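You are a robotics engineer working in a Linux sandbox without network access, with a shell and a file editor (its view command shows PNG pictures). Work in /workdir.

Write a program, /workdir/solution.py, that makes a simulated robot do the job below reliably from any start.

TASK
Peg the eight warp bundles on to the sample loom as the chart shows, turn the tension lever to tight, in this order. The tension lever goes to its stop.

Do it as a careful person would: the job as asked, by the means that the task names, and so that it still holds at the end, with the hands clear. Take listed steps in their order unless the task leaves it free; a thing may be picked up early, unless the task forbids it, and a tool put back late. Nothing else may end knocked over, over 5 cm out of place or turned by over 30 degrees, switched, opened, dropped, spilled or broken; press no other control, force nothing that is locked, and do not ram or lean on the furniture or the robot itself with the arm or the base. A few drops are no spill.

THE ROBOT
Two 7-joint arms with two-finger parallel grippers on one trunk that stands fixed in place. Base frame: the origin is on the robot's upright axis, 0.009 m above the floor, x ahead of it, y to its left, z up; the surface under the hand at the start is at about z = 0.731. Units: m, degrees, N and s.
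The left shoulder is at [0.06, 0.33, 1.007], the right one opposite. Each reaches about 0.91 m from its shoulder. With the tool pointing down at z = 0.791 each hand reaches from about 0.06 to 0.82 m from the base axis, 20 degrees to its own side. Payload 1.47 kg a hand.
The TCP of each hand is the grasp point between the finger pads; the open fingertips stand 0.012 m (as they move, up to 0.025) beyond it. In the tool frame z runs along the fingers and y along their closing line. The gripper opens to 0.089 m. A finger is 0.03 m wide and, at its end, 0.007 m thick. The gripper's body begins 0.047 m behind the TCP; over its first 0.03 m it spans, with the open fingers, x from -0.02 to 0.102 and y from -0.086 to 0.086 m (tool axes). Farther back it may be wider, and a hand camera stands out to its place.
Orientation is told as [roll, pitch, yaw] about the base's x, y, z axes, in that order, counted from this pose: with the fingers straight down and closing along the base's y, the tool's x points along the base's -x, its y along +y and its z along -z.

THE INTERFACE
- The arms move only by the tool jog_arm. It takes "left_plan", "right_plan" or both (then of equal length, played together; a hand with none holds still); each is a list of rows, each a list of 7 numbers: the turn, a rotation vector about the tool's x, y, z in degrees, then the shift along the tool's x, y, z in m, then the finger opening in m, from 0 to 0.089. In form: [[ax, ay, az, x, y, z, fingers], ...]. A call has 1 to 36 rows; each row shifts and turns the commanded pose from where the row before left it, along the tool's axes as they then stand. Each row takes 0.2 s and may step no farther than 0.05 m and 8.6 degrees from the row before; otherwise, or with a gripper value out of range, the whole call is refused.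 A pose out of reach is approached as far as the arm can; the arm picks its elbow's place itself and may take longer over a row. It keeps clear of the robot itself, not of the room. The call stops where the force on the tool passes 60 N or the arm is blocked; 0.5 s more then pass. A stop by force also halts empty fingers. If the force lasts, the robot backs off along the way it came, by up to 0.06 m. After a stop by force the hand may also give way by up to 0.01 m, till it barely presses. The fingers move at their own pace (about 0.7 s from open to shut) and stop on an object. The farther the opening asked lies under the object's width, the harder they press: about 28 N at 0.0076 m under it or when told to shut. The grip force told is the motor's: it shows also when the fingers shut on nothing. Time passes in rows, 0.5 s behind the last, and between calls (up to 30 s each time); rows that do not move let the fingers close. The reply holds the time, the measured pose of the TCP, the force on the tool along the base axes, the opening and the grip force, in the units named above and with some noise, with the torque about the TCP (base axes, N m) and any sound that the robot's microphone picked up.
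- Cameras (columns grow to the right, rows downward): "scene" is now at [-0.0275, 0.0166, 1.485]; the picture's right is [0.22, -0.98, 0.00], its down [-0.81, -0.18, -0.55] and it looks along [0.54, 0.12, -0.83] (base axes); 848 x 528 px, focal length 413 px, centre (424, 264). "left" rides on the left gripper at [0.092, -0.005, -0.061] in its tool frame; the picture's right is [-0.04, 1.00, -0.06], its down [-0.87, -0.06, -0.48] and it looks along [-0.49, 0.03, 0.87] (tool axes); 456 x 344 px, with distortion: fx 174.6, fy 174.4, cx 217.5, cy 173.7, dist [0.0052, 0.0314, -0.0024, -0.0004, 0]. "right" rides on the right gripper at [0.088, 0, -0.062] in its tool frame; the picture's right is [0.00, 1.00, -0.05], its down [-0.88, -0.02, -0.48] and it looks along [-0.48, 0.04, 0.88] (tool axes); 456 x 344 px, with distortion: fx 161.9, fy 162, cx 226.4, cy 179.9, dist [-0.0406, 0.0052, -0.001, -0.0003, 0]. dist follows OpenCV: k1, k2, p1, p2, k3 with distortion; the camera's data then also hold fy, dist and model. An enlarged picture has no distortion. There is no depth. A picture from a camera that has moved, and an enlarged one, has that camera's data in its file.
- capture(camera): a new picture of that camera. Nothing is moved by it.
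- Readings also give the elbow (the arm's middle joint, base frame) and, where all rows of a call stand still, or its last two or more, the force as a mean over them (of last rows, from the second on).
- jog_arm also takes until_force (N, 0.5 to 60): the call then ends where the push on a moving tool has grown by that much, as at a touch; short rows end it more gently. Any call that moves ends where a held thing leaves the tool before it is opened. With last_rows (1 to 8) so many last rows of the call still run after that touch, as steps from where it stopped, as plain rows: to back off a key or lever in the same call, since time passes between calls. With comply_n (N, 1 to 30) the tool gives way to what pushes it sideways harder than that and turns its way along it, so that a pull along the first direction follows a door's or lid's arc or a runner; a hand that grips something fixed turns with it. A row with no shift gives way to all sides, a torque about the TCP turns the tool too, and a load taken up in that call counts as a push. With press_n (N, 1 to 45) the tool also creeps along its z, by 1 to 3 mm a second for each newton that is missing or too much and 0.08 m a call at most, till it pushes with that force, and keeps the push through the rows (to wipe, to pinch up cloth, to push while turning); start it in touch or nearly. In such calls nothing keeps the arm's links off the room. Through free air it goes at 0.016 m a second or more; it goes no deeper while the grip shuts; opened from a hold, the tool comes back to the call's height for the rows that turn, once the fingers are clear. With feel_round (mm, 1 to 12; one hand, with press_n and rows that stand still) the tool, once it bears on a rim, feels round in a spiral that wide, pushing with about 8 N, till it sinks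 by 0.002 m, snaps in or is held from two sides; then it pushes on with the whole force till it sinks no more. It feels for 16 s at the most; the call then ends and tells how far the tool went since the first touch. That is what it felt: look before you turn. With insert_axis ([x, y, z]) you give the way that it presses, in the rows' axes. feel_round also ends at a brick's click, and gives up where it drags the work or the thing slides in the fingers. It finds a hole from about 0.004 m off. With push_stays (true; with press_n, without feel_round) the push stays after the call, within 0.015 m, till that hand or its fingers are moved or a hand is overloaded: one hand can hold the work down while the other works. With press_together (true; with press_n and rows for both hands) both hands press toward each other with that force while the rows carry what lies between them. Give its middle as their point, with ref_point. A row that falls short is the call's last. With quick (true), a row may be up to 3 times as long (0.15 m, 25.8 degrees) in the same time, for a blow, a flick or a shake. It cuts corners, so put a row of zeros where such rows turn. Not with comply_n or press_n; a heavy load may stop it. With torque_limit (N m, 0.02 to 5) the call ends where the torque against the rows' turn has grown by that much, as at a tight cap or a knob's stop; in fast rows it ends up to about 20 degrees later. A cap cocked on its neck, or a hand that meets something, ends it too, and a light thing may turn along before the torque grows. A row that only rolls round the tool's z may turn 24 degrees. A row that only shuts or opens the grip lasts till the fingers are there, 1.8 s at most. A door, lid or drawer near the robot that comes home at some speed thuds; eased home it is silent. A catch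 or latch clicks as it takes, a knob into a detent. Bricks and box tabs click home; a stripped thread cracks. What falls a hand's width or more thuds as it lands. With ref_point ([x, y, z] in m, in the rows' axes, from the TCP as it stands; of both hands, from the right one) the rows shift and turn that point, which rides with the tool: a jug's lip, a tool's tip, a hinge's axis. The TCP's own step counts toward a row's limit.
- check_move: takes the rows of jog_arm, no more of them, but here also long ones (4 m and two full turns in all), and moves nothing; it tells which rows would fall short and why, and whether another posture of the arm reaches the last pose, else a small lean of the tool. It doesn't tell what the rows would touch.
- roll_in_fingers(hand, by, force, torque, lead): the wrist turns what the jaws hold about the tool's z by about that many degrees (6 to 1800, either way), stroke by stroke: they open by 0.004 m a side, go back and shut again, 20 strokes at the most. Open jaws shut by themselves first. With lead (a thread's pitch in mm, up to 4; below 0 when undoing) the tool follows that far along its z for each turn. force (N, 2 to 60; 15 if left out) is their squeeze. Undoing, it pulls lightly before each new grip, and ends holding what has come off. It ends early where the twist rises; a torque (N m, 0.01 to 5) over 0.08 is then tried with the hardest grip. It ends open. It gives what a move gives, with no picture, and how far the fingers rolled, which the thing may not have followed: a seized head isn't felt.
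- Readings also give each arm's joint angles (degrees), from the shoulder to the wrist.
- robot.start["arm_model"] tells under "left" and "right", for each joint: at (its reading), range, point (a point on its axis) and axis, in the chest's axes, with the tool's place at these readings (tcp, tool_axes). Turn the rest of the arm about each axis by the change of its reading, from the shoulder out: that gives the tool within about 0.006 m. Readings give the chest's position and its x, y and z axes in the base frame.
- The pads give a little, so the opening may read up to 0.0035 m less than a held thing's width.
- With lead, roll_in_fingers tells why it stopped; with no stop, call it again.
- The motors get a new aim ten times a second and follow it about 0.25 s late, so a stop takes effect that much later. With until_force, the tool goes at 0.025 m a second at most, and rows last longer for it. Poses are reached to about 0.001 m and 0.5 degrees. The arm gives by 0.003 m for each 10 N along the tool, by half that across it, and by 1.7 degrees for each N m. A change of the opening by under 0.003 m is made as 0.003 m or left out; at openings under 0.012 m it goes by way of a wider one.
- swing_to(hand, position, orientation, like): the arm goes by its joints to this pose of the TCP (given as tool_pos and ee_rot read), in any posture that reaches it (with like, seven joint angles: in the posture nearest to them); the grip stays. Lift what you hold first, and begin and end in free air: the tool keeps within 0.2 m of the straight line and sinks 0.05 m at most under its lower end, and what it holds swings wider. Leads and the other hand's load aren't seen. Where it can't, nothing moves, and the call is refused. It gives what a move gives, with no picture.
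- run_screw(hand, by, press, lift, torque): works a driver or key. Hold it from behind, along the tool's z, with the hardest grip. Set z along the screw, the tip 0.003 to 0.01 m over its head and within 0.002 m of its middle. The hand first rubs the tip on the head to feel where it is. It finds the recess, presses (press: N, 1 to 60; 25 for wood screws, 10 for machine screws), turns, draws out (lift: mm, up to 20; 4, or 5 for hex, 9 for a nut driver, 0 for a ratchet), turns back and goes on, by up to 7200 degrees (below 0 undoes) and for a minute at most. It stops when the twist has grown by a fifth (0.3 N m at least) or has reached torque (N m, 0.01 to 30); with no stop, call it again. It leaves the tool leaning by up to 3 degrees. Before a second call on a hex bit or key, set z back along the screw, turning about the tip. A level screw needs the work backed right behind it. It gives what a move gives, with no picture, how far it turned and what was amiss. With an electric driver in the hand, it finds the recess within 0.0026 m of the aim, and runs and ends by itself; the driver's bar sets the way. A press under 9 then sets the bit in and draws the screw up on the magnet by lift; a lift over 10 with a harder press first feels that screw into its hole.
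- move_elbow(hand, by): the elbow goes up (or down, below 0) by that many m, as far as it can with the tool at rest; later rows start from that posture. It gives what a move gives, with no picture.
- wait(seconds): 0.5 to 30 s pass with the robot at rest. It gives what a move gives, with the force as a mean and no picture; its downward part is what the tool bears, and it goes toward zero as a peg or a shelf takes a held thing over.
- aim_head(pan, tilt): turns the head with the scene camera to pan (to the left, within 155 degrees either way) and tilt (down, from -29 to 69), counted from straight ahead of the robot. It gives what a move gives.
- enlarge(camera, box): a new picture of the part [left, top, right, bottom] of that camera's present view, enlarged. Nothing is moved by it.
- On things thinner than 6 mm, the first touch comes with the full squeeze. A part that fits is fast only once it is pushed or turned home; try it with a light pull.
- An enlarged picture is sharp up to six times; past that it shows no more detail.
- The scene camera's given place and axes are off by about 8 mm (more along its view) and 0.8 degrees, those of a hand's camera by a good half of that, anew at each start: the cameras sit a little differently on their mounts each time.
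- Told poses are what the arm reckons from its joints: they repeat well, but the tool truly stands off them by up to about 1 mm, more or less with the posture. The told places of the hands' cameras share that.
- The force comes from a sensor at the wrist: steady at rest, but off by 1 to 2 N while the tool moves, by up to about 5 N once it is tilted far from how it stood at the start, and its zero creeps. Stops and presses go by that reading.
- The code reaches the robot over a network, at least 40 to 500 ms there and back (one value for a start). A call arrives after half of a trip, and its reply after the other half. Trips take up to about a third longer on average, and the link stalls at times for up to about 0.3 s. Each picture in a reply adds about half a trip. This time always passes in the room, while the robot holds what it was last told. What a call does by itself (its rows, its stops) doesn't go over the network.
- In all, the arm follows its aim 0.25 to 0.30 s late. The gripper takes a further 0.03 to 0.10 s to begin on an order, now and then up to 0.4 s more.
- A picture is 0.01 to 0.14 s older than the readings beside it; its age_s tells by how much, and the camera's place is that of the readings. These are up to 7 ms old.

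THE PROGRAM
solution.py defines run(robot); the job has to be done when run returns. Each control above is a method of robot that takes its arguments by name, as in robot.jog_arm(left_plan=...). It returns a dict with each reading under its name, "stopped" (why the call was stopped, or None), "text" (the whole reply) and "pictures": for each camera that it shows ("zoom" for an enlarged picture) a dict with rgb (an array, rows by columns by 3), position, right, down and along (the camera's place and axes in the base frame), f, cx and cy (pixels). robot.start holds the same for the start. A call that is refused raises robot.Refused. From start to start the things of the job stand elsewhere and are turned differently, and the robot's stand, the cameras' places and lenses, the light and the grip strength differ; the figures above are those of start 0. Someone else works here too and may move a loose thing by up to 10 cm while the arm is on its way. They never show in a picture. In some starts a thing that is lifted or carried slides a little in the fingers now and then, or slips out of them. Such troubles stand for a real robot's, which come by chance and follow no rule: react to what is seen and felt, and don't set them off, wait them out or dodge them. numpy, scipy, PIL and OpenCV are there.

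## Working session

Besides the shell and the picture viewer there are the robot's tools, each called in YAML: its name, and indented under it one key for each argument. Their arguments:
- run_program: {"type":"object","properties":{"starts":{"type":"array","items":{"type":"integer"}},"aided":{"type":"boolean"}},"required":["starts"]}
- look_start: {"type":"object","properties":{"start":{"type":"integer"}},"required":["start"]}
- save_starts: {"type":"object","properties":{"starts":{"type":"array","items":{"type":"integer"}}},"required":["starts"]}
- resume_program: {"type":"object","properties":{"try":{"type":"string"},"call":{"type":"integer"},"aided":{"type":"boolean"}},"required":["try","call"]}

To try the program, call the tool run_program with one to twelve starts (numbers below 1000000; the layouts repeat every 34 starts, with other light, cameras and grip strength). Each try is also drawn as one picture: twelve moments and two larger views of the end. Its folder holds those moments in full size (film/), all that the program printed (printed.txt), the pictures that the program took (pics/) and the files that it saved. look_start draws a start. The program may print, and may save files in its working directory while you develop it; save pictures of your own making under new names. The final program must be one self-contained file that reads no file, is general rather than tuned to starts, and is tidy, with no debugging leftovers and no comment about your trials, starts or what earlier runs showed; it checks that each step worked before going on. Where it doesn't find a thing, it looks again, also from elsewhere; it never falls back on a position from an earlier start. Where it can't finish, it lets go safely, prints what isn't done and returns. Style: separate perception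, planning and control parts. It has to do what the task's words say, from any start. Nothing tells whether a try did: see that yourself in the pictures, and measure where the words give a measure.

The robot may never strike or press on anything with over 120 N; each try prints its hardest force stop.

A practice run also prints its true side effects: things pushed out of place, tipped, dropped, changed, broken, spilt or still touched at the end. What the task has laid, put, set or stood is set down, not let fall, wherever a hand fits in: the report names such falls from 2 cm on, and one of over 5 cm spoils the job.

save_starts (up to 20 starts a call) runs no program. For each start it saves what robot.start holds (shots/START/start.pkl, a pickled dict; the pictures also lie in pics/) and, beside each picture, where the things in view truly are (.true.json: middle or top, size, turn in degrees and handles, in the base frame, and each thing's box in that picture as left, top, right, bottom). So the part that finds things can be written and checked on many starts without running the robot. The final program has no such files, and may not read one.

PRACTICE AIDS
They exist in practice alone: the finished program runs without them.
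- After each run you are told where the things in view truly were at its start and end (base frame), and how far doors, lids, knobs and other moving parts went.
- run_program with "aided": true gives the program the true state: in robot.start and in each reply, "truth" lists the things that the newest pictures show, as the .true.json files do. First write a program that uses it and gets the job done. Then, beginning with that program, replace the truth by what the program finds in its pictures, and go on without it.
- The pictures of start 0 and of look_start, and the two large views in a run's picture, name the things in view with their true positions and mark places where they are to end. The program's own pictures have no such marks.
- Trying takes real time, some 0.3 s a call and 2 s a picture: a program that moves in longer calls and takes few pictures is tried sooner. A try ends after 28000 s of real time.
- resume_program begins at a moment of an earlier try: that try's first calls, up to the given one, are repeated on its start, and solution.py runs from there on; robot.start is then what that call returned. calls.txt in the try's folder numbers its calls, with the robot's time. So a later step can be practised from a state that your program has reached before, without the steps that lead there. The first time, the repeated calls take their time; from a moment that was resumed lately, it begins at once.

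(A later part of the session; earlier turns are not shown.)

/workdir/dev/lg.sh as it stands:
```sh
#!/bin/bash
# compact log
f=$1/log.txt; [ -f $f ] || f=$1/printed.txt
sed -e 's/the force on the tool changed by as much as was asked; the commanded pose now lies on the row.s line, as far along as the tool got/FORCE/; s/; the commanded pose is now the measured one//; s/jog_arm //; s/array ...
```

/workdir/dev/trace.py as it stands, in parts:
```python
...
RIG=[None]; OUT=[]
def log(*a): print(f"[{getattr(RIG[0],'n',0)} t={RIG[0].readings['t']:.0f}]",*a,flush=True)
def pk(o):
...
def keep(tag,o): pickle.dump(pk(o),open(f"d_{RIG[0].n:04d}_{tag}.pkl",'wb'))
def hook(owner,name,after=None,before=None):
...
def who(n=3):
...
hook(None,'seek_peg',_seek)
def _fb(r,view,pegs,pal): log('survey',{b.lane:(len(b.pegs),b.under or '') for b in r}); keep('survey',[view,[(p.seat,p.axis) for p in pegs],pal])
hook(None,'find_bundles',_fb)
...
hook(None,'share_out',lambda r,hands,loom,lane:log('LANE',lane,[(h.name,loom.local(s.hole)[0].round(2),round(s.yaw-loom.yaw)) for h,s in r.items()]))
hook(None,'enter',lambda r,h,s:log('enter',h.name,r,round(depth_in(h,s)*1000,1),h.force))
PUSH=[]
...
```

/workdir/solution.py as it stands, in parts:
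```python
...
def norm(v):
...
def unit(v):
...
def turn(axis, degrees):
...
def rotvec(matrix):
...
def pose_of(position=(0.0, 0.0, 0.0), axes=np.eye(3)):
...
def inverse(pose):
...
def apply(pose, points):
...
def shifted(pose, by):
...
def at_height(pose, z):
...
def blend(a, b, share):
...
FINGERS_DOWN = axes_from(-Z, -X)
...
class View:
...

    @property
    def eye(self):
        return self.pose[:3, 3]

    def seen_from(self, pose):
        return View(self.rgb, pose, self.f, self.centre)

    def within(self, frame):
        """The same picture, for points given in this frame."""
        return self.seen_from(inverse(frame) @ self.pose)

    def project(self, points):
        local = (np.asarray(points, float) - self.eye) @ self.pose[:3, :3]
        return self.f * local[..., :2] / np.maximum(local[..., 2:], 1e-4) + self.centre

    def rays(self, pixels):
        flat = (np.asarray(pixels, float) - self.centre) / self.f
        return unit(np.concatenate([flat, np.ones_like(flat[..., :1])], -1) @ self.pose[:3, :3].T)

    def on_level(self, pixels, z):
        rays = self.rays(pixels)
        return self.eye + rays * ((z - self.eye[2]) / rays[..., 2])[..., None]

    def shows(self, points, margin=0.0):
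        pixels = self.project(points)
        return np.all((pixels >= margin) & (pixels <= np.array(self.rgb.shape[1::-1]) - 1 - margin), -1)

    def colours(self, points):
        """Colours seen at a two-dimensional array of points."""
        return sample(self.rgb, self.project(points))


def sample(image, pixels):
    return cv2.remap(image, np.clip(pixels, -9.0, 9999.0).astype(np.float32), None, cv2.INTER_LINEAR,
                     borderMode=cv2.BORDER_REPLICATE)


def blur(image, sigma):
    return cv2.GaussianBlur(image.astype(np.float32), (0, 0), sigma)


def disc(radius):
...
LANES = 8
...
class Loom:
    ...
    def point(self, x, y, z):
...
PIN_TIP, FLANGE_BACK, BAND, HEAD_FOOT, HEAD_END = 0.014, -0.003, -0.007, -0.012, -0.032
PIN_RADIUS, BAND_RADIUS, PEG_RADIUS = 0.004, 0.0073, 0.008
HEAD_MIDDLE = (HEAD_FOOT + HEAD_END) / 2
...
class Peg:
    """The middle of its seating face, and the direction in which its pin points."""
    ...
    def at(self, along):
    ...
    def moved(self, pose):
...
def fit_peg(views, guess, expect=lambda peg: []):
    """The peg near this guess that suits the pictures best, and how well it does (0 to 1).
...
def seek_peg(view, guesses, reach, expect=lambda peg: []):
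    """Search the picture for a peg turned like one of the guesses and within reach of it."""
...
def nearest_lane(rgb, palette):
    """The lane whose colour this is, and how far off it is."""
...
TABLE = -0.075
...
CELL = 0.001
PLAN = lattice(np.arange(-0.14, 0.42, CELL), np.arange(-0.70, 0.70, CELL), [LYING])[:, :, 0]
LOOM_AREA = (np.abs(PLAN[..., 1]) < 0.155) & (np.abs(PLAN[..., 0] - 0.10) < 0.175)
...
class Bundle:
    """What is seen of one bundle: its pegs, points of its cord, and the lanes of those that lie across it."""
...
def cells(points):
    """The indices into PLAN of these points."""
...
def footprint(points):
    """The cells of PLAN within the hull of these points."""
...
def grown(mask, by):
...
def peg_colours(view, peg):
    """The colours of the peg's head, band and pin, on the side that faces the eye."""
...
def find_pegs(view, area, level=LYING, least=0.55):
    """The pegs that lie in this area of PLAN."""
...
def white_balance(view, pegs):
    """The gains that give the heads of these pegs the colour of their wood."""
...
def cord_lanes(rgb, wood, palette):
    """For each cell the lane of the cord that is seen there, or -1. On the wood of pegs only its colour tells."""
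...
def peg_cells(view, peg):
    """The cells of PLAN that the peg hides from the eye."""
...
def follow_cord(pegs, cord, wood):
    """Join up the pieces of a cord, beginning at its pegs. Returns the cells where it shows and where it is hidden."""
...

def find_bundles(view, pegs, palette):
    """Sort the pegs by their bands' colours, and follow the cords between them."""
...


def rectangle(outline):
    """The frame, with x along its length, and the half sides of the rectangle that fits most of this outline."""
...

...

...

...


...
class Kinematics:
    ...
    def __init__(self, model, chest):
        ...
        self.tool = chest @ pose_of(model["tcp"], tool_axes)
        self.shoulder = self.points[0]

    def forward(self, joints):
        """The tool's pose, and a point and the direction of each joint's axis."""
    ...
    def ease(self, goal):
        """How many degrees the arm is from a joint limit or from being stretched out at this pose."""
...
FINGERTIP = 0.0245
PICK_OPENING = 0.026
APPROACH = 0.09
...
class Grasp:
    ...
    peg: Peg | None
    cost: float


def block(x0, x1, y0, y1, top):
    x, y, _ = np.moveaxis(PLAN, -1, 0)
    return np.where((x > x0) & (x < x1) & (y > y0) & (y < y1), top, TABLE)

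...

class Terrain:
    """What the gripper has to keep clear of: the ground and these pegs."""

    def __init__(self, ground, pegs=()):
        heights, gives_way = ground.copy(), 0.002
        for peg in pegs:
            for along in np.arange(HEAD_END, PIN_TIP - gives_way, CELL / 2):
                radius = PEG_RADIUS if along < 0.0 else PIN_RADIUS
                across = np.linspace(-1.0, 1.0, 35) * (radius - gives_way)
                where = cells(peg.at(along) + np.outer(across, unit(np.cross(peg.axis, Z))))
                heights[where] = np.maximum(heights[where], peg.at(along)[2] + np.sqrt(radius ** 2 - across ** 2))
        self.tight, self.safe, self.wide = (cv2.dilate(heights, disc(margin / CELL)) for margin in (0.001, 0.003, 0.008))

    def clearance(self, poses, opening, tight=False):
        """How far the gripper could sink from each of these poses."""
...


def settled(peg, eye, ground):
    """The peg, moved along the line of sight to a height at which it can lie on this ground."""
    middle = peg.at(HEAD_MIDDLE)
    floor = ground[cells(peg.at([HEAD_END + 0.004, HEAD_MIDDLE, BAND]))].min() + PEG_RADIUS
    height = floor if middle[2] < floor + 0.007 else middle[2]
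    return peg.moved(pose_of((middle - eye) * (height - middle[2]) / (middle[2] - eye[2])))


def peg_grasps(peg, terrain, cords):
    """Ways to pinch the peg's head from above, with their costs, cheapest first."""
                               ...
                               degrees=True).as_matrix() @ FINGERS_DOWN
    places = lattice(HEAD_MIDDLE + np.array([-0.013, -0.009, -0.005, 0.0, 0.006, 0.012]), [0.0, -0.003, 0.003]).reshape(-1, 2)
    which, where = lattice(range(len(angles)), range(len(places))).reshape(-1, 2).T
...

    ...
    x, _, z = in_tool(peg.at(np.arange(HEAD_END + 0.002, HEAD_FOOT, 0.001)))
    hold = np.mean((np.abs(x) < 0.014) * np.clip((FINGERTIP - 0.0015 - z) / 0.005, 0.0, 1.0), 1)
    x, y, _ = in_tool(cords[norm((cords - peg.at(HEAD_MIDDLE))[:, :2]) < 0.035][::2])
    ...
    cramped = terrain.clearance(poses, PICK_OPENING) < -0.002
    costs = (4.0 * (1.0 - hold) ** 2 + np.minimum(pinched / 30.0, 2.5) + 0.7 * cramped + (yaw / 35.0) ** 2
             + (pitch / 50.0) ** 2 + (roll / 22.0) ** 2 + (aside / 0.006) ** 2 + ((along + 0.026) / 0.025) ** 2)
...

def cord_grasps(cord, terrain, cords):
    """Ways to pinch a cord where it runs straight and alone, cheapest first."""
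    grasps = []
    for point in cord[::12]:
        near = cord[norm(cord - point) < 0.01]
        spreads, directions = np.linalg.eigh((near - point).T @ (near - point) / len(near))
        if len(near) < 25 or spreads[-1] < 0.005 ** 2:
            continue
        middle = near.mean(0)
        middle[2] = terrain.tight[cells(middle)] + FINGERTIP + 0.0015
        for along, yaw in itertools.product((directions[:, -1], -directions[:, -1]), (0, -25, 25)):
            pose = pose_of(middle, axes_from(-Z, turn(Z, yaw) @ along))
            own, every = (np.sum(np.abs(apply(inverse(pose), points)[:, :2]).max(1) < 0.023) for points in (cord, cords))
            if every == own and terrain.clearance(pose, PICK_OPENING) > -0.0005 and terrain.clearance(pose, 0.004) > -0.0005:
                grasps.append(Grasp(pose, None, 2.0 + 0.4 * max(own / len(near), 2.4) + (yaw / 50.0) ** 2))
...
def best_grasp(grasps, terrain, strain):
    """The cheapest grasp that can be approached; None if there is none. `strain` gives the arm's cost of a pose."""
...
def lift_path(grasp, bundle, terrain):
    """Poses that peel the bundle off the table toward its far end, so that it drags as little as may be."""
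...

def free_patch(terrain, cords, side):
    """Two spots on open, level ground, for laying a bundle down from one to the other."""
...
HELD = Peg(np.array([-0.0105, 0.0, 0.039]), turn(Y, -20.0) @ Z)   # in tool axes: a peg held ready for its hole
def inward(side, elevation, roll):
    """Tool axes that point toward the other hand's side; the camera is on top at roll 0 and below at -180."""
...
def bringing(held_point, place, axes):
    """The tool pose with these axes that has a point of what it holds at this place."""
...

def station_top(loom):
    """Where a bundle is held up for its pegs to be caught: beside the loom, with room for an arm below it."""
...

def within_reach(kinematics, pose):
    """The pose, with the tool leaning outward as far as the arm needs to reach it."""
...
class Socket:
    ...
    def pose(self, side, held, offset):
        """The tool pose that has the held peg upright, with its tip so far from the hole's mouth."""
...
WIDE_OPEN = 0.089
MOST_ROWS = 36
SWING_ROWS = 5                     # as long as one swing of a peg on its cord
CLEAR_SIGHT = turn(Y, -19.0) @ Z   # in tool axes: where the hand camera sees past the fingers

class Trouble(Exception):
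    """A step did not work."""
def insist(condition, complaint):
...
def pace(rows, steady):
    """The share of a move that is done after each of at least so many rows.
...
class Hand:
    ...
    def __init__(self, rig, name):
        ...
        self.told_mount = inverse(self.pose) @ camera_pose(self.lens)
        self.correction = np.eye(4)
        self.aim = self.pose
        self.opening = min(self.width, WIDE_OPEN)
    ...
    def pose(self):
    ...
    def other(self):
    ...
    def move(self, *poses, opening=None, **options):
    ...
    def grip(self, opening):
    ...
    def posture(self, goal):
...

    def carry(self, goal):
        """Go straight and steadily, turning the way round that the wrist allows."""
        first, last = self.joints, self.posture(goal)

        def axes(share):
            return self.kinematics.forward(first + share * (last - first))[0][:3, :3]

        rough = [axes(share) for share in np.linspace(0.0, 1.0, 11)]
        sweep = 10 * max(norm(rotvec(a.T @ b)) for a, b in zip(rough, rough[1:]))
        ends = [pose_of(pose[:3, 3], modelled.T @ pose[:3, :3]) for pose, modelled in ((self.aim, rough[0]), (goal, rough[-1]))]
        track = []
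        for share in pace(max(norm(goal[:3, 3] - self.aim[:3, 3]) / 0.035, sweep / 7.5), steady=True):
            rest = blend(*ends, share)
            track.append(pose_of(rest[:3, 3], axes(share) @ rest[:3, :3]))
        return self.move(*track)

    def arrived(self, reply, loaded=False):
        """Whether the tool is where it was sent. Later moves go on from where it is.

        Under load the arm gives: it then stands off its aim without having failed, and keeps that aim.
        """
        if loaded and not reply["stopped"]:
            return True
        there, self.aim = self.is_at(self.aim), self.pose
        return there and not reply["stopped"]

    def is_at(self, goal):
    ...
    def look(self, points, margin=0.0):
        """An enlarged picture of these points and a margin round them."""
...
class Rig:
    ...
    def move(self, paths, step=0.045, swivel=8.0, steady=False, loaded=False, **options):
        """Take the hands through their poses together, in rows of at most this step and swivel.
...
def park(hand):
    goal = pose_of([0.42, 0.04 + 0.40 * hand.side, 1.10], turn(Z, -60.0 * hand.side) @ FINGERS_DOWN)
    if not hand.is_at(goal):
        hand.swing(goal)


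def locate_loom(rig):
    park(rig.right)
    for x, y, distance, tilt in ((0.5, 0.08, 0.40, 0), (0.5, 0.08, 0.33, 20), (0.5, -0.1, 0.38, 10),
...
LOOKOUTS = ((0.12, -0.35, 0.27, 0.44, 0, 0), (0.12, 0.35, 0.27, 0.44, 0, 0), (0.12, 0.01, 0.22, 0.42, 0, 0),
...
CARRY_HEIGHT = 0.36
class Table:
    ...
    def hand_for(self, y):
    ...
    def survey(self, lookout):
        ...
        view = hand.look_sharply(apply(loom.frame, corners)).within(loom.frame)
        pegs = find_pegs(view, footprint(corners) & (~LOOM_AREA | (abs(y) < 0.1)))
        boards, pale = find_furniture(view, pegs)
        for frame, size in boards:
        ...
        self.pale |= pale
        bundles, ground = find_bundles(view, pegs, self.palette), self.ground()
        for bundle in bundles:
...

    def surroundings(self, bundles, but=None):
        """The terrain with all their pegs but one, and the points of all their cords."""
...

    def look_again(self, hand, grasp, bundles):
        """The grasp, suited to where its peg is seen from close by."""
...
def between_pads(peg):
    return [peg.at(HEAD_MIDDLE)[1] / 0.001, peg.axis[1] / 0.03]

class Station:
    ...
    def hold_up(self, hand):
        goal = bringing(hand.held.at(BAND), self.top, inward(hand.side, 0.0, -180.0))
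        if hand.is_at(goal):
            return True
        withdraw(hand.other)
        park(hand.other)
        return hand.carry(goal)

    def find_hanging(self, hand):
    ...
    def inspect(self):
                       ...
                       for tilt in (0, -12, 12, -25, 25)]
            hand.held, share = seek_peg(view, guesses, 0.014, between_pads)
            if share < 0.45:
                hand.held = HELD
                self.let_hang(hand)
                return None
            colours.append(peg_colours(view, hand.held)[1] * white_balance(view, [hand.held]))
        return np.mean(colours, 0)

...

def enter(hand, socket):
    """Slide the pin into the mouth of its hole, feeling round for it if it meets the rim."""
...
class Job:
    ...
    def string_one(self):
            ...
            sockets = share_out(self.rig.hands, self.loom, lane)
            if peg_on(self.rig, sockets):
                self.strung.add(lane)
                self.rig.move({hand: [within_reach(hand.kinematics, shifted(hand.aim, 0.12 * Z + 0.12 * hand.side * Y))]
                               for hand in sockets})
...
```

View /tmp/m.png

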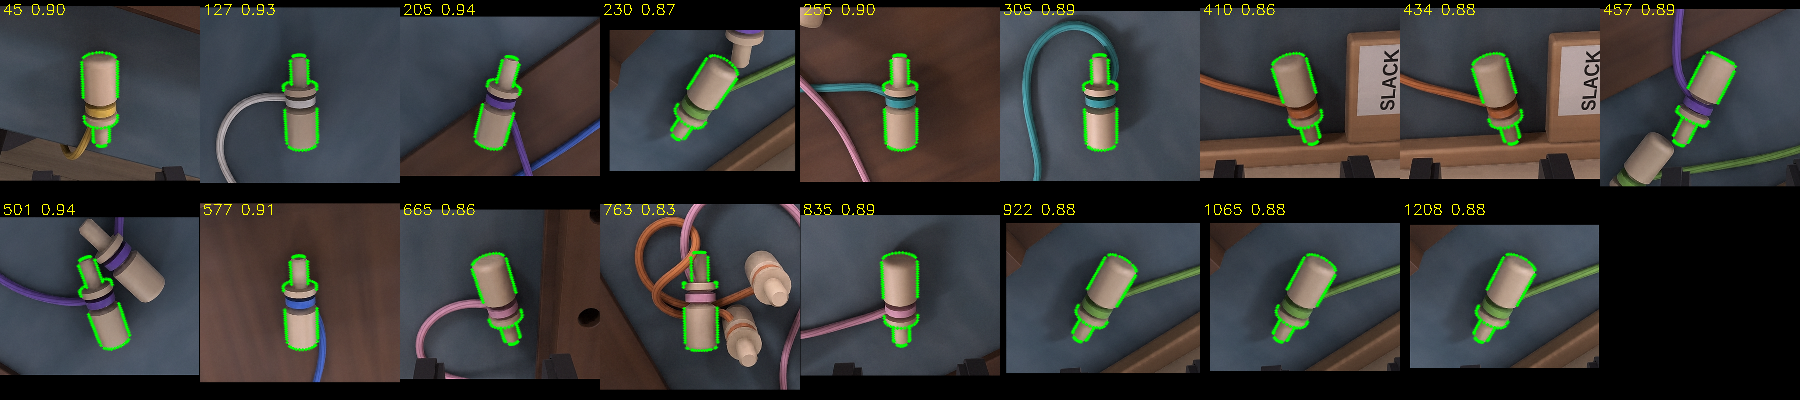

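```bash
cd /workdir && cat > dev/ed.py <<'E'
class F:
    def __init__(s,n):
        import glob; s.p=glob.glob(f'/workdir/src/{n}_*.py')[0] if len(n)==1 else n; s.t=open(s.p).read()
    def rep(s,a,b):
        assert s.t.count(a)==1,(s.t.count(a),a); s.t=s.t.replace(a,b); return s.w()
    def span(s,a,b,new):
        i=s.t.index(a); j=s.t.index(b,i+1) if b else len(s.t); s.t=s.t[:i]+new+s.t[j:]; return s.w()
    def w(s): open(s.p,'w').write(s.t); return s
E
python3 - <<'E'
exec(open('/workdir/dev/ed.py').read())
F('p').span('    def carry','    def arrived','''    def carry(self, goal):
        """Go steadily, with the wrist on a straight line and the tool turning the way round that the joints allow."""
        first, last, to_wrist = self.joints, self.posture(goal), pose_of(self.kinematics.wrist)

        def axes(share):
            return self.kinematics.forward(first + share * (last - first))[0][:3, :3]

        def on_way(share):
            rest = blend(*ends, share)
            return pose_of(rest[:3, 3], axes(share) @ rest[:3, :3]) @ inverse(to_wrist)

        ends = [pose_of((pose @ to_wrist)[:3, 3], axes(share).T @ pose[:3, :3]) for share, pose in enumerate((self.aim, goal))]
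        tenths = [inverse(on_way(k / 10)) @ on_way(k / 10 + 0.1) for k in range(10)]
        rows = 10 * max(max(norm(way[:3, 3]) / 0.04, norm(rotvec(way[:3, :3])) / 7.5) for way in tenths)
        return self.move(*map(on_way, pace(rows, steady=True)))

    def relax(self, free_force):
        """Give way till the tool bears next to no load."""
        for _ in range(5):
            load = self.force - free_force
            if norm(load) < 3.5:
                break
            self.move(shifted(self.aim, load * ARM_GIVE), loaded=True)

''').rep('MOST_ROWS = 36\n','MOST_ROWS = 36\nARM_GIVE = np.array([0.00015, 0.00015, 0.0003])   # per newton, with the fingers down\n')
F('m').rep('        self.shoulder = self.points[0]\n','        self.shoulder, self.wrist = self.points[0], apply(inverse(self.tool), self.points[5])\n')
F('o').span('def station_top','def within_reach','''def station_top(loom, hands):
    """Where a bundle is held up for its pegs to be caught: beside the loom, with room for an arm below it."""
    x, y, z = loom.point(0.09, -0.28, 0.69)
    for top in np.linspace([max(x, 0.45), max(y, -0.14), z], [0.45, -0.05, z], 9):
        if all(hand.kinematics.ease(bringing([0.03, 0.0, 0.015], top, inward(hand.side, 0.0, -180.0))) > 15.0 for hand in hands):
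            break
    return top


''')
n=F('n')
n.span('class Terrain','        self.tight,','''class Terrain:
    """What the gripper has to keep clear of: the ground, pegs, and cords, which rise toward their pegs and over edges."""

    def __init__(self, ground, pegs, cords, bands):
        heights, gives_way = ground.copy(), 0.002
        to_band = norm(cords[:, None, :2] - bands[:, :2]).min(1, initial=1.0)
        heights[cells(cords)] = cv2.dilate(ground, disc(6))[cells(cords)] + np.interp(to_band, [0.01, 0.04], [0.009, 0.004])
        for peg in pegs:
            for along in np.arange(HEAD_END, PIN_TIP - gives_way, CELL / 2):
                radius = PEG_RADIUS if along < 0.0 else PIN_RADIUS
                across = np.linspace(-1.0, 1.0, 35) * (radius - gives_way)
                where = cells(peg.at(along) + np.outer(across, unit(np.cross(peg.axis, Z))))
                heights[where] = np.maximum(heights[where], peg.at(along)[2] + np.sqrt(radius ** 2 - across ** 2))
''')
n.span('    floor = ground[','    return peg.moved','''    floors = ground[cells(peg.at(HEAD_FOOT - 0.003) + 0.003 * np.array([X, -X, Y, -Y]))] + PEG_RADIUS
    floor = floors[np.abs(floors + 0.001 - middle[2]).argmin()]
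    height = floor if middle[2] < floor + 0.007 else middle[2]
''')
n.rep("np.clip((FINGERTIP - 0.0015 - z) / 0.005, 0.0, 1.0)","np.clip((FINGERTIP - 0.0005 - z) / 0.006, 0.0, 1.0)")
n.rep("np.array([-0.013, -0.009, -0.005, 0.0, 0.006, 0.012])","np.array([-0.016, -0.013, -0.009, -0.005, 0.0, 0.006, 0.012])")
n.rep("4.0 * (1.0 - hold) ** 2","5.0 * (1.0 - hold) ** 2")
n.rep('''        middle = near.mean(0)
''','''        middle = near.mean(0)
        if any(norm(peg.at(BAND) - middle) < 0.035 for peg in bundle.pegs):
            continue
''').rep('''def cord_grasps(cord, terrain, cords):
    """Ways to pinch a cord where it runs straight and alone, cheapest first."""
    grasps = []
''','''def cord_grasps(bundle, terrain, others):
    """Ways to pinch the bundle's cord where it runs straight and clear of the other cords, cheapest first."""
    grasps, cord = [], bundle.cord
''').rep("own, every = ","own, foreign = ").rep("for points in (cord, cords))","for points in (cord, others))").rep("if every == own and","if not foreign and")
n.span('def free_patch',None,'''def free_strip(terrain, side):
    """The two ends of a strip of open, level ground that is long enough to lay a bundle out on."""
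    level = cv2.morphologyEx(terrain.tight, cv2.MORPH_GRADIENT, disc(1)) < 0.002
    allowed = block(-0.08, 0.33, *sorted([0.2 * side, 0.62 * side]), 0.0) == 0.0
    room, run = np.minimum(ndimage.distance_transform_edt(allowed & level) * CELL, 0.05), int(0.28 / CELL)
    sums = np.cumsum(room, 0)
    score = 2.0 * (sums[run:] - sums[:-run]) / run + np.minimum(room[run:], room[:-run])
    i, j = np.unravel_index(blur(score, 8.0).argmax(), score.shape)
    return [np.r_[PLAN[row, j, :2], terrain.tight[row, j]] for row in (i + run, i)]


''')
r=F('r')
r.span('    def surroundings','    def look_again','''    @property
    def bundles(self):
        return sum(self.sightings.values(), [])

    def cords(self, but_lane=None):
        return np.vstack([np.empty((0, 3))] + [bundle.cord for bundle in self.bundles if bundle.lane != but_lane])

    def terrain(self, but_peg=None, but_cord=None):
        pegs = [peg for bundle in self.bundles for peg in bundle.pegs]
        return Terrain(self.ground(), [peg for peg in pegs if not but_peg or peg.gap(but_peg) > 0.012],
                       self.cords(but_cord), np.reshape([peg.at(BAND) for peg in pegs], (-1, 3)))

    def choices(self):
        """The ways to take a bundle: cost, hand, grasp and bundle."""
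        for bundle in self.bundles:
            in_loom = any(abs(peg.seat[1]) < 0.14 and 0.0 < peg.seat[0] < 0.25 for peg in bundle.pegs) or (
                len(bundle.pegs) == 1 and grown(LOOM_AREA, 0.01)[cells(bundle.cord)].any())
            burden = 4.0 * len(bundle.under) - 5.0 * in_loom + 4.0 * (not bundle.pegs)
            for peg in [*bundle.pegs, None]:
                terrain = self.terrain(but_peg=peg) if peg else self.terrain(but_cord=bundle.lane)
                grasps = peg_grasps(peg, terrain, self.cords()) if peg else cord_grasps(bundle, terrain, self.cords(bundle.lane))
                for grasp, place in itertools.product(grasps, self.failures):
                    grasp.cost += 2.5 * (norm(grasp.place - place) < 0.02)
                grasps.sort(key=lambda grasp: grasp.cost)
                grasp = best_grasp(grasps, terrain, lambda pose: self.strain(self.hand_for(pose[1, 3]), pose))
                if grasp:
                    hand = self.hand_for(grasp.pose[1, 3])
                    yield grasp.cost + burden + hand.side, hand, grasp, bundle

    def choose(self):
        """Look beside the loom, into it if a bundle is missing, and farther if none can be taken; then choose one."""
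        for lookout in LOOKOUTS[:4]:
            if lookout not in self.sightings and len({bundle.lane for bundle in self.bundles if bundle.pegs} | self.strung) < LANES:
                self.survey(lookout)
        choices = list(self.choices())
        for lookout in LOOKOUTS:
            if lookout not in self.sightings and all(grasp.cost > 6.0 or not bundle.pegs for _, _, grasp, bundle in choices):
                self.survey(lookout)
                choices = list(self.choices())
        insist(choices, "no bundle is to be seen that can be taken")
        return min(choices, key=lambda choice: choice[0])[1:]

''')
r.span('    def look_again',None,'''    def look_again(self, hand, grasp):
        """The grasp, suited to where its peg is seen from close by."""
        view = hand.look(apply(self.loom.frame, grasp.peg.ends), 0.025).within(self.loom.frame)
        height = grasp.place[2]
        peg, share = seek_peg(view, [grasp.peg], 0.012, lambda p: [(p.at(HEAD_MIDDLE)[2] - height) / 0.003, p.axis[2] / 0.15])
        insist(share > 0.4 and peg.gap(grasp.peg) < 0.015, "the peg is no longer where it was seen")
        terrain = self.terrain(but_peg=grasp.peg)
        grasps = peg_grasps(settled(peg, view.eye, self.ground()), terrain, self.cords())
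        alike = [other for other in grasps if other.pose[:3, 0] @ grasp.pose[:3, 0] > 0.5]
        grasp = best_grasp(alike, terrain, lambda pose: self.strain(hand, pose))
        insist(grasp, "there is no room for the fingers")
        return grasp

    def pinch(self, hand, grasp):
        """Close the fingers on a peg or cord; returns the grasp as it was made."""
        frame = self.loom.frame
        ready = frame @ grasp.pose @ pose_of(-APPROACH * Z)
        above = within_reach(hand.kinematics, at_height(ready, frame[2, 3] + 0.18))
        park(hand.other)
        hand.opening = PICK_OPENING
        insist(hand.carry(above) and hand.move(ready, step=0.025), "the hand was stopped above the bundle")
        if grasp.peg:
            grasp = self.look_again(hand, grasp)
        goal = frame @ grasp.pose
        hand.move(goal @ pose_of(-(APPROACH - 0.02) * Z))
        free_force = hand.force
        hand.move(shifted(goal, -(0.001 if grasp.peg else 0.003) * Z), step=0.005, until_force=6.0)
        insist(norm(hand.pose[:3, 3] - goal[:3, 3]) < 0.0065, "the fingers met something on their way down")
        hand.grip(0.0)
        hand.relax(free_force)
        insist(hand.has_peg if grasp.peg else 0.0005 < hand.width < 0.009, "the fingers did not get hold")
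        hand.held = grasp.peg and grasp.peg.moved(inverse(hand.pose) @ frame)
        return grasp

    def lift(self, hand, grasp, bundle):
        path = [within_reach(hand.kinematics, self.loom.frame @ pose) for pose in lift_path(grasp, bundle, self.terrain())]
        start = hand.pose
        if not hand.move(*path, step=0.005, until_force=9.0) and hand.width > 0.0005:
            hand.move(path[0], step=0.02)
            hand.move(start, step=0.005, until_force=5.0)
            hand.grip(PICK_OPENING)
            raise Trouble("the bundle is caught on something")
        high = within_reach(hand.kinematics, at_height(hand.aim, self.loom.frame[2, 3] + CARRY_HEIGHT))
        insist(hand.width > 0.0005 and hand.move(high, step=0.025, steady=True), "the bundle slipped as it was lifted")

    def fetch(self):
        """Lift a bundle by one peg. Where neither can be got at, it is first moved to open ground by its cord."""
        for _ in range(6):
            hand, grasp, bundle = self.choose()
            self.failures.append(grasp.place)
            grasp = self.pinch(hand, grasp)
            self.lift(hand, grasp, bundle)
            self.failures.pop()
            if not grasp.peg:
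                self.lay_down(hand)
            self.forget(bundle.lane)
            if grasp.peg:
                return
        raise Trouble("no peg could be got at")

    def lay_down(self, hand):
        """Lay out the bundle that hangs from this hand on open ground, drawing it along so that its pegs lie flat."""
        first, last = free_strip(self.terrain(), hand.side)
        axes = turn(Z, -60.0 * hand.side) @ FINGERS_DOWN
        high, *sinking, down, clear = (
            within_reach(hand.kinematics, self.loom.frame @ pose_of(first + share * (last - first) + height * Z, axes))
            for share, height in ((0.0, CARRY_HEIGHT - TABLE), (0.0, 0.28 if hand.held else 0.2), (0.7, 0.07), (1.0, 0.07),
                                  (1.0, FINGERTIP + 0.003), (1.0, 0.25)))
        hand.carry(high)
        hand.move(*sinking, step=0.015)
        hand.move(down, step=0.005, until_force=4.0)
        hand.grip(0.035)
        hand.held = None
        hand.move(sinking[-1], clear, step=0.02)


''')
n.rep('''    cost: float
''','''    cost: float

    @property
    def place(self):
        return self.peg.at(HEAD_MIDDLE) if self.peg else apply(self.pose, FINGERTIP * Z)
''')
f=F('f')
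f.span('def find_bundles','def rectangle','''def find_bundles(view, area, pegs, palette, gains):
    """Sort the pegs by their bands' colours and follow their cords. A long cord counts even with no peg in sight."""
    lanes = [int(nearest_lane(peg_colours(view, peg)[1] * gains, palette)[0]) for peg in pegs]
    pairs = {lane: [peg for peg, its in zip(pegs, lanes) if its == lane] for lane in lanes}
    bodies = {lane: np.any([peg_cells(view, peg) for peg in pair], 0) for lane, pair in pairs.items()}
    wood = grown(np.any([np.zeros_like(area), *bodies.values()], 0), 0.002)
    seen = np.where(view.shows(PLAN) & area, cord_lanes(view.colours(PLAN) * gains, wood, palette), -1)
    cords = {lane: follow_cord(grown(body, 0.002), seen == lane, wood) for lane, body in bodies.items()}
    bundles = []
    for lane, (cord, gaps) in cords.items():
        under = {other for other, (across, _) in cords.items() if other != lane and (
            np.any(gaps & grown(across, CELL)) or np.sum(gaps & bodies[other]) > 4 or np.sum(across & bodies[lane]) > 12)}
        bundles.append(Bundle(lane, pairs[lane], PLAN[grown(cord | gaps, CELL) & ~bodies[lane]], under))
    for lane in set(range(LANES)) - set(lanes):
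        labels, _ = ndimage.label(grown(ndimage.binary_opening(seen == lane, np.ones((2, 2))), CELL))
        sizes = np.bincount(labels[labels > 0], minlength=1)
        if sizes.max() > 350:
            bundles.append(Bundle(lane, [], PLAN[labels == sizes.argmax()], set()))
    return bundles


''')
r.rep('''        pegs = find_pegs(view, footprint(corners) & (~LOOM_AREA | (abs(y) < 0.1)))
''','''        area = footprint(corners) & (~LOOM_AREA | (abs(y) < 0.1))
        pegs = find_pegs(view, area)
        if pegs:
            hand.gains = white_balance(view, pegs)
''').rep("bundles, ground = find_bundles(view, pegs, self.palette), self.ground()","bundles, ground = find_bundles(view, area & ~self.pale, pegs, self.palette, hand.gains), self.ground()")
F('p').rep("        self.correction = np.eye(4)\n","        self.correction, self.gains = np.eye(4), np.ones(3)\n")
n.rep("pinched / 30.0","pinched / 50.0").rep("len(near) < 25","len(near) < 50")
s=F('s')
s.rep("station_top(loom)","station_top(loom, rig.hands)")
s.rep('''            hand.held, share = seek_peg(view, guesses, 0.014, between_pads)
            if share < 0.45:
                hand.held = HELD
''','''            peg, share = seek_peg(view, guesses, 0.014, between_pads)
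            if share < 0.45:
''').rep('''            colours.append(peg_colours(view, hand.held)[1] * white_balance(view, [hand.held]))
''','''            colours.append(peg_colours(view, peg)[1] * white_balance(view, [peg]))
            hand.held = Peg(peg.seat * (X + Z), unit(peg.axis * (X + Z)))
''').rep("peg.at(HEAD_MIDDLE)[1] / 0.001","peg.at(HEAD_MIDDLE)[1] / 0.002")
s.rep('''        if hand.is_at(goal):
            return True
        withdraw(hand.other)
        park(hand.other)
        return hand.carry(goal)
''','''        if not hand.is_at(goal):
            withdraw(hand.other)
            park(hand.other)
            insist(hand.carry(goal) or not hand.has_peg, "the bundle could not be held up")
        return hand.has_peg
''')
s.span('def enter',None,'''def enter(hand, socket, free_force):
    """Slide the pin into the mouth of its hole, feeling round for it if it meets the rim."""
    hand.move(socket.pose(hand.side, hand.held, -0.008 * Z), step=0.002, until_force=9.0)
    if hand.has_peg and depth_in(hand, socket) < 0.003:
        hand.move(socket.pose(hand.side, hand.held, (0.001 - depth_in(hand, socket)) * Z))
        hand.move(hand.aim, hand.aim, press_n=9.0, feel_round=5.0, insert_axis=hand.held.axis.tolist())
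    hand.relax(free_force)
    return hand.has_peg and depth_in(hand, socket) > 0.003


def push_home(hand, free_force):
    """Push down in short steps till the peg clicks, then take the load off. Returns whether it clicked."""
    heard, lowest = False, hand.pose[2, 3] - PIN_TIP - 0.002
    for _ in range(20):
        load = hand.force - free_force
        if heard or load[2] > HARDEST_PUSH or hand.pose[2, 3] < lowest:
            break
        yielding = np.clip(0.5 * ARM_GIVE * (X + Y) * load, -0.0005, 0.0005)
        hand.move(shifted(hand.aim, yielding - 0.002 * Z), loaded=True)
        heard = clicked(hand.rig)
    hand.relax(free_force)
    return heard


def peg_on(rig, sockets):
    """Push both pegs in and let go of them. Returns for each hand whether its peg clicked.

    If a peg does not enter its hole, both are lifted clear again and the answer is None.
    """
    if bring_over(rig, sockets):
        free_forces = {hand: hand.force for hand in sockets}
        if all(enter(hand, socket, free_forces[hand]) for hand, socket in sockets.items()):
            clicks = {hand: push_home(hand, free_forces[hand]) for hand in sockets}
            for hand in sockets:
                hand.opening, hand.held = PICK_OPENING + 0.004, None
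            rig.move({hand: [hand.aim] for hand in sockets})
            rig.move({hand: [shifted(hand.aim, 0.06 * Z)] for hand in sockets}, step=0.02)
            return clicks
    middle = np.mean([hand.aim[:3, 3] for hand in sockets], 0)
    rig.move({hand: [shifted(hand.aim, 0.03 * Z), shifted(hand.aim, 0.1 * Z + 0.3 * (middle - hand.aim[:3, 3]))]
              for hand in sockets}, step=0.015)
    return None


def standing_gap(hand, socket):
    """How far the peg in this hole is seen to stand off its seat; None if no peg stands there."""
    def upright(peg):
        return [*(peg.seat - socket.hole)[:2] / 0.0005, *peg.axis[:2] / 0.03]

    view = hand.look(Peg(socket.hole, -Z).ends, 0.02)
    peg, share = max((fit_peg([view], Peg(socket.hole + gap * Z, -Z), upright) for gap in (0.0, 0.005)), key=lambda fit: fit[1])
    return peg.seat[2] - socket.hole[2] if share > 0.4 else None


def press_down(hand, socket, gap):
    """Press on the peg's head with the shut fingers."""
    def tips_at(height):
        return bringing(FINGERTIP * Z, socket.hole + (height - HEAD_END) * Z, turn(Z, socket.yaw) @ inward(hand.side, -80.0, 0.0))

    hand.move(tips_at(0.04), opening=0.0, step=0.015)
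    hand.move(tips_at(gap + 0.005), step=0.005, until_force=6.0)
    free_force = hand.force
    hand.move(tips_at(-0.002), step=0.002, until_force=5.0)
    heard = push_home(hand, free_force)
    hand.move(tips_at(0.04), step=0.02)
    hand.grip(PICK_OPENING)
    return heard


def make_sure(hand, socket, has_clicked):
    """Whether the peg is home in the end; it is pressed again if it did not click or is seen to stand off."""
    for attempt in range(3):
        gap = standing_gap(hand, socket)
        if gap is None:
            return has_clicked
        if gap < 0.0012 and (has_clicked or attempt):
            return True
        has_clicked |= press_down(hand, socket, gap)
    return has_clicked


''')
F('t').rep('''            if peg_on(self.rig, sockets):
                self.strung.add(lane)
''','''            clicks = peg_on(self.rig, sockets)
            if clicks:
                if all([make_sure(hand, socket, clicks[hand]) for hand, socket in sockets.items()]):
                    self.strung.add(lane)
''')
t=F('/workdir/dev/trace.py')
t.rep('''def log(*a): print(f"[{getattr(RIG[0],'n',0)} t={RIG[0].readings['t']:.0f}]",*a,flush=True)''','''_print=print; TROUBLES=[]
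def log(*a):
    with open('log.txt','a') as f: _print(f"[{getattr(RIG[0],'n',0)} t={RIG[0].readings['t']:.0f}]",*a,file=f)
def print(*a): log('>>>',*a); _print(RIG[0].n,*a)''')
t.rep("def _fb(r,view,pegs,pal)","def _fb(r,view,area,pegs,pal,gains)").rep("for p in pegs],pal])","for p in pegs],pal,gains])")
t.rep("hook(None,'enter',lambda r,h,s:log('enter',h.name,r,round(depth_in(h,s)*1000,1),h.force))","""hook(None,'enter',lambda r,h,s,f:log('enter',h.name,r,((apply(h.pose,h.held.at(PIN_TIP))-s.hole)*1000).round(1),h.force-f))
hook(None,'standing_gap',lambda r,h,s:log('gap',h.name,r and round(r*1000,1)))
def _look(r,h,*a):
    w=who()
    if w in ('bring_over','standing_gap'): keep('view_'+w,[r,h.pose,h.held and [h.held.seat,h.held.axis],a[0]])
hook(Hand,'look',_look)
def _ch(r,v,g):
    if who()=='bring_over': log('hole',None if r is None else ((r-g)*1000).round(1))
hook(None,'centre_hole',_ch)""")
E
cat > build.sh <<'E'
cd /workdir; cat src/[a-z]_*.py "$@" > solution.py; python3 -B -c "import solution"
E
sh build.sh dev/trace.py
```

```text
(no output)
```

```bash
cd /workdir && ls && wc -l src/*
```

```text
build.sh
data
dev
pics
runs
shots
solution.py
src
start0
   98 src/a_head.py
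   94 src/b_view.py
  141 src/c_loom.py
  153 src/d_peg.py
   68 src/e_chart.py
  195 src/f_table.py
   22 src/g_lever.py
   64 src/m_kin.py
  176 src/n_grasp.py
   90 src/o_poses.py
  228 src/p_rig.py
   64 src/q_setup.py
  182 src/r_fetch.py
  251 src/s_string.py
  103 src/t_job.py
 1929 total
```

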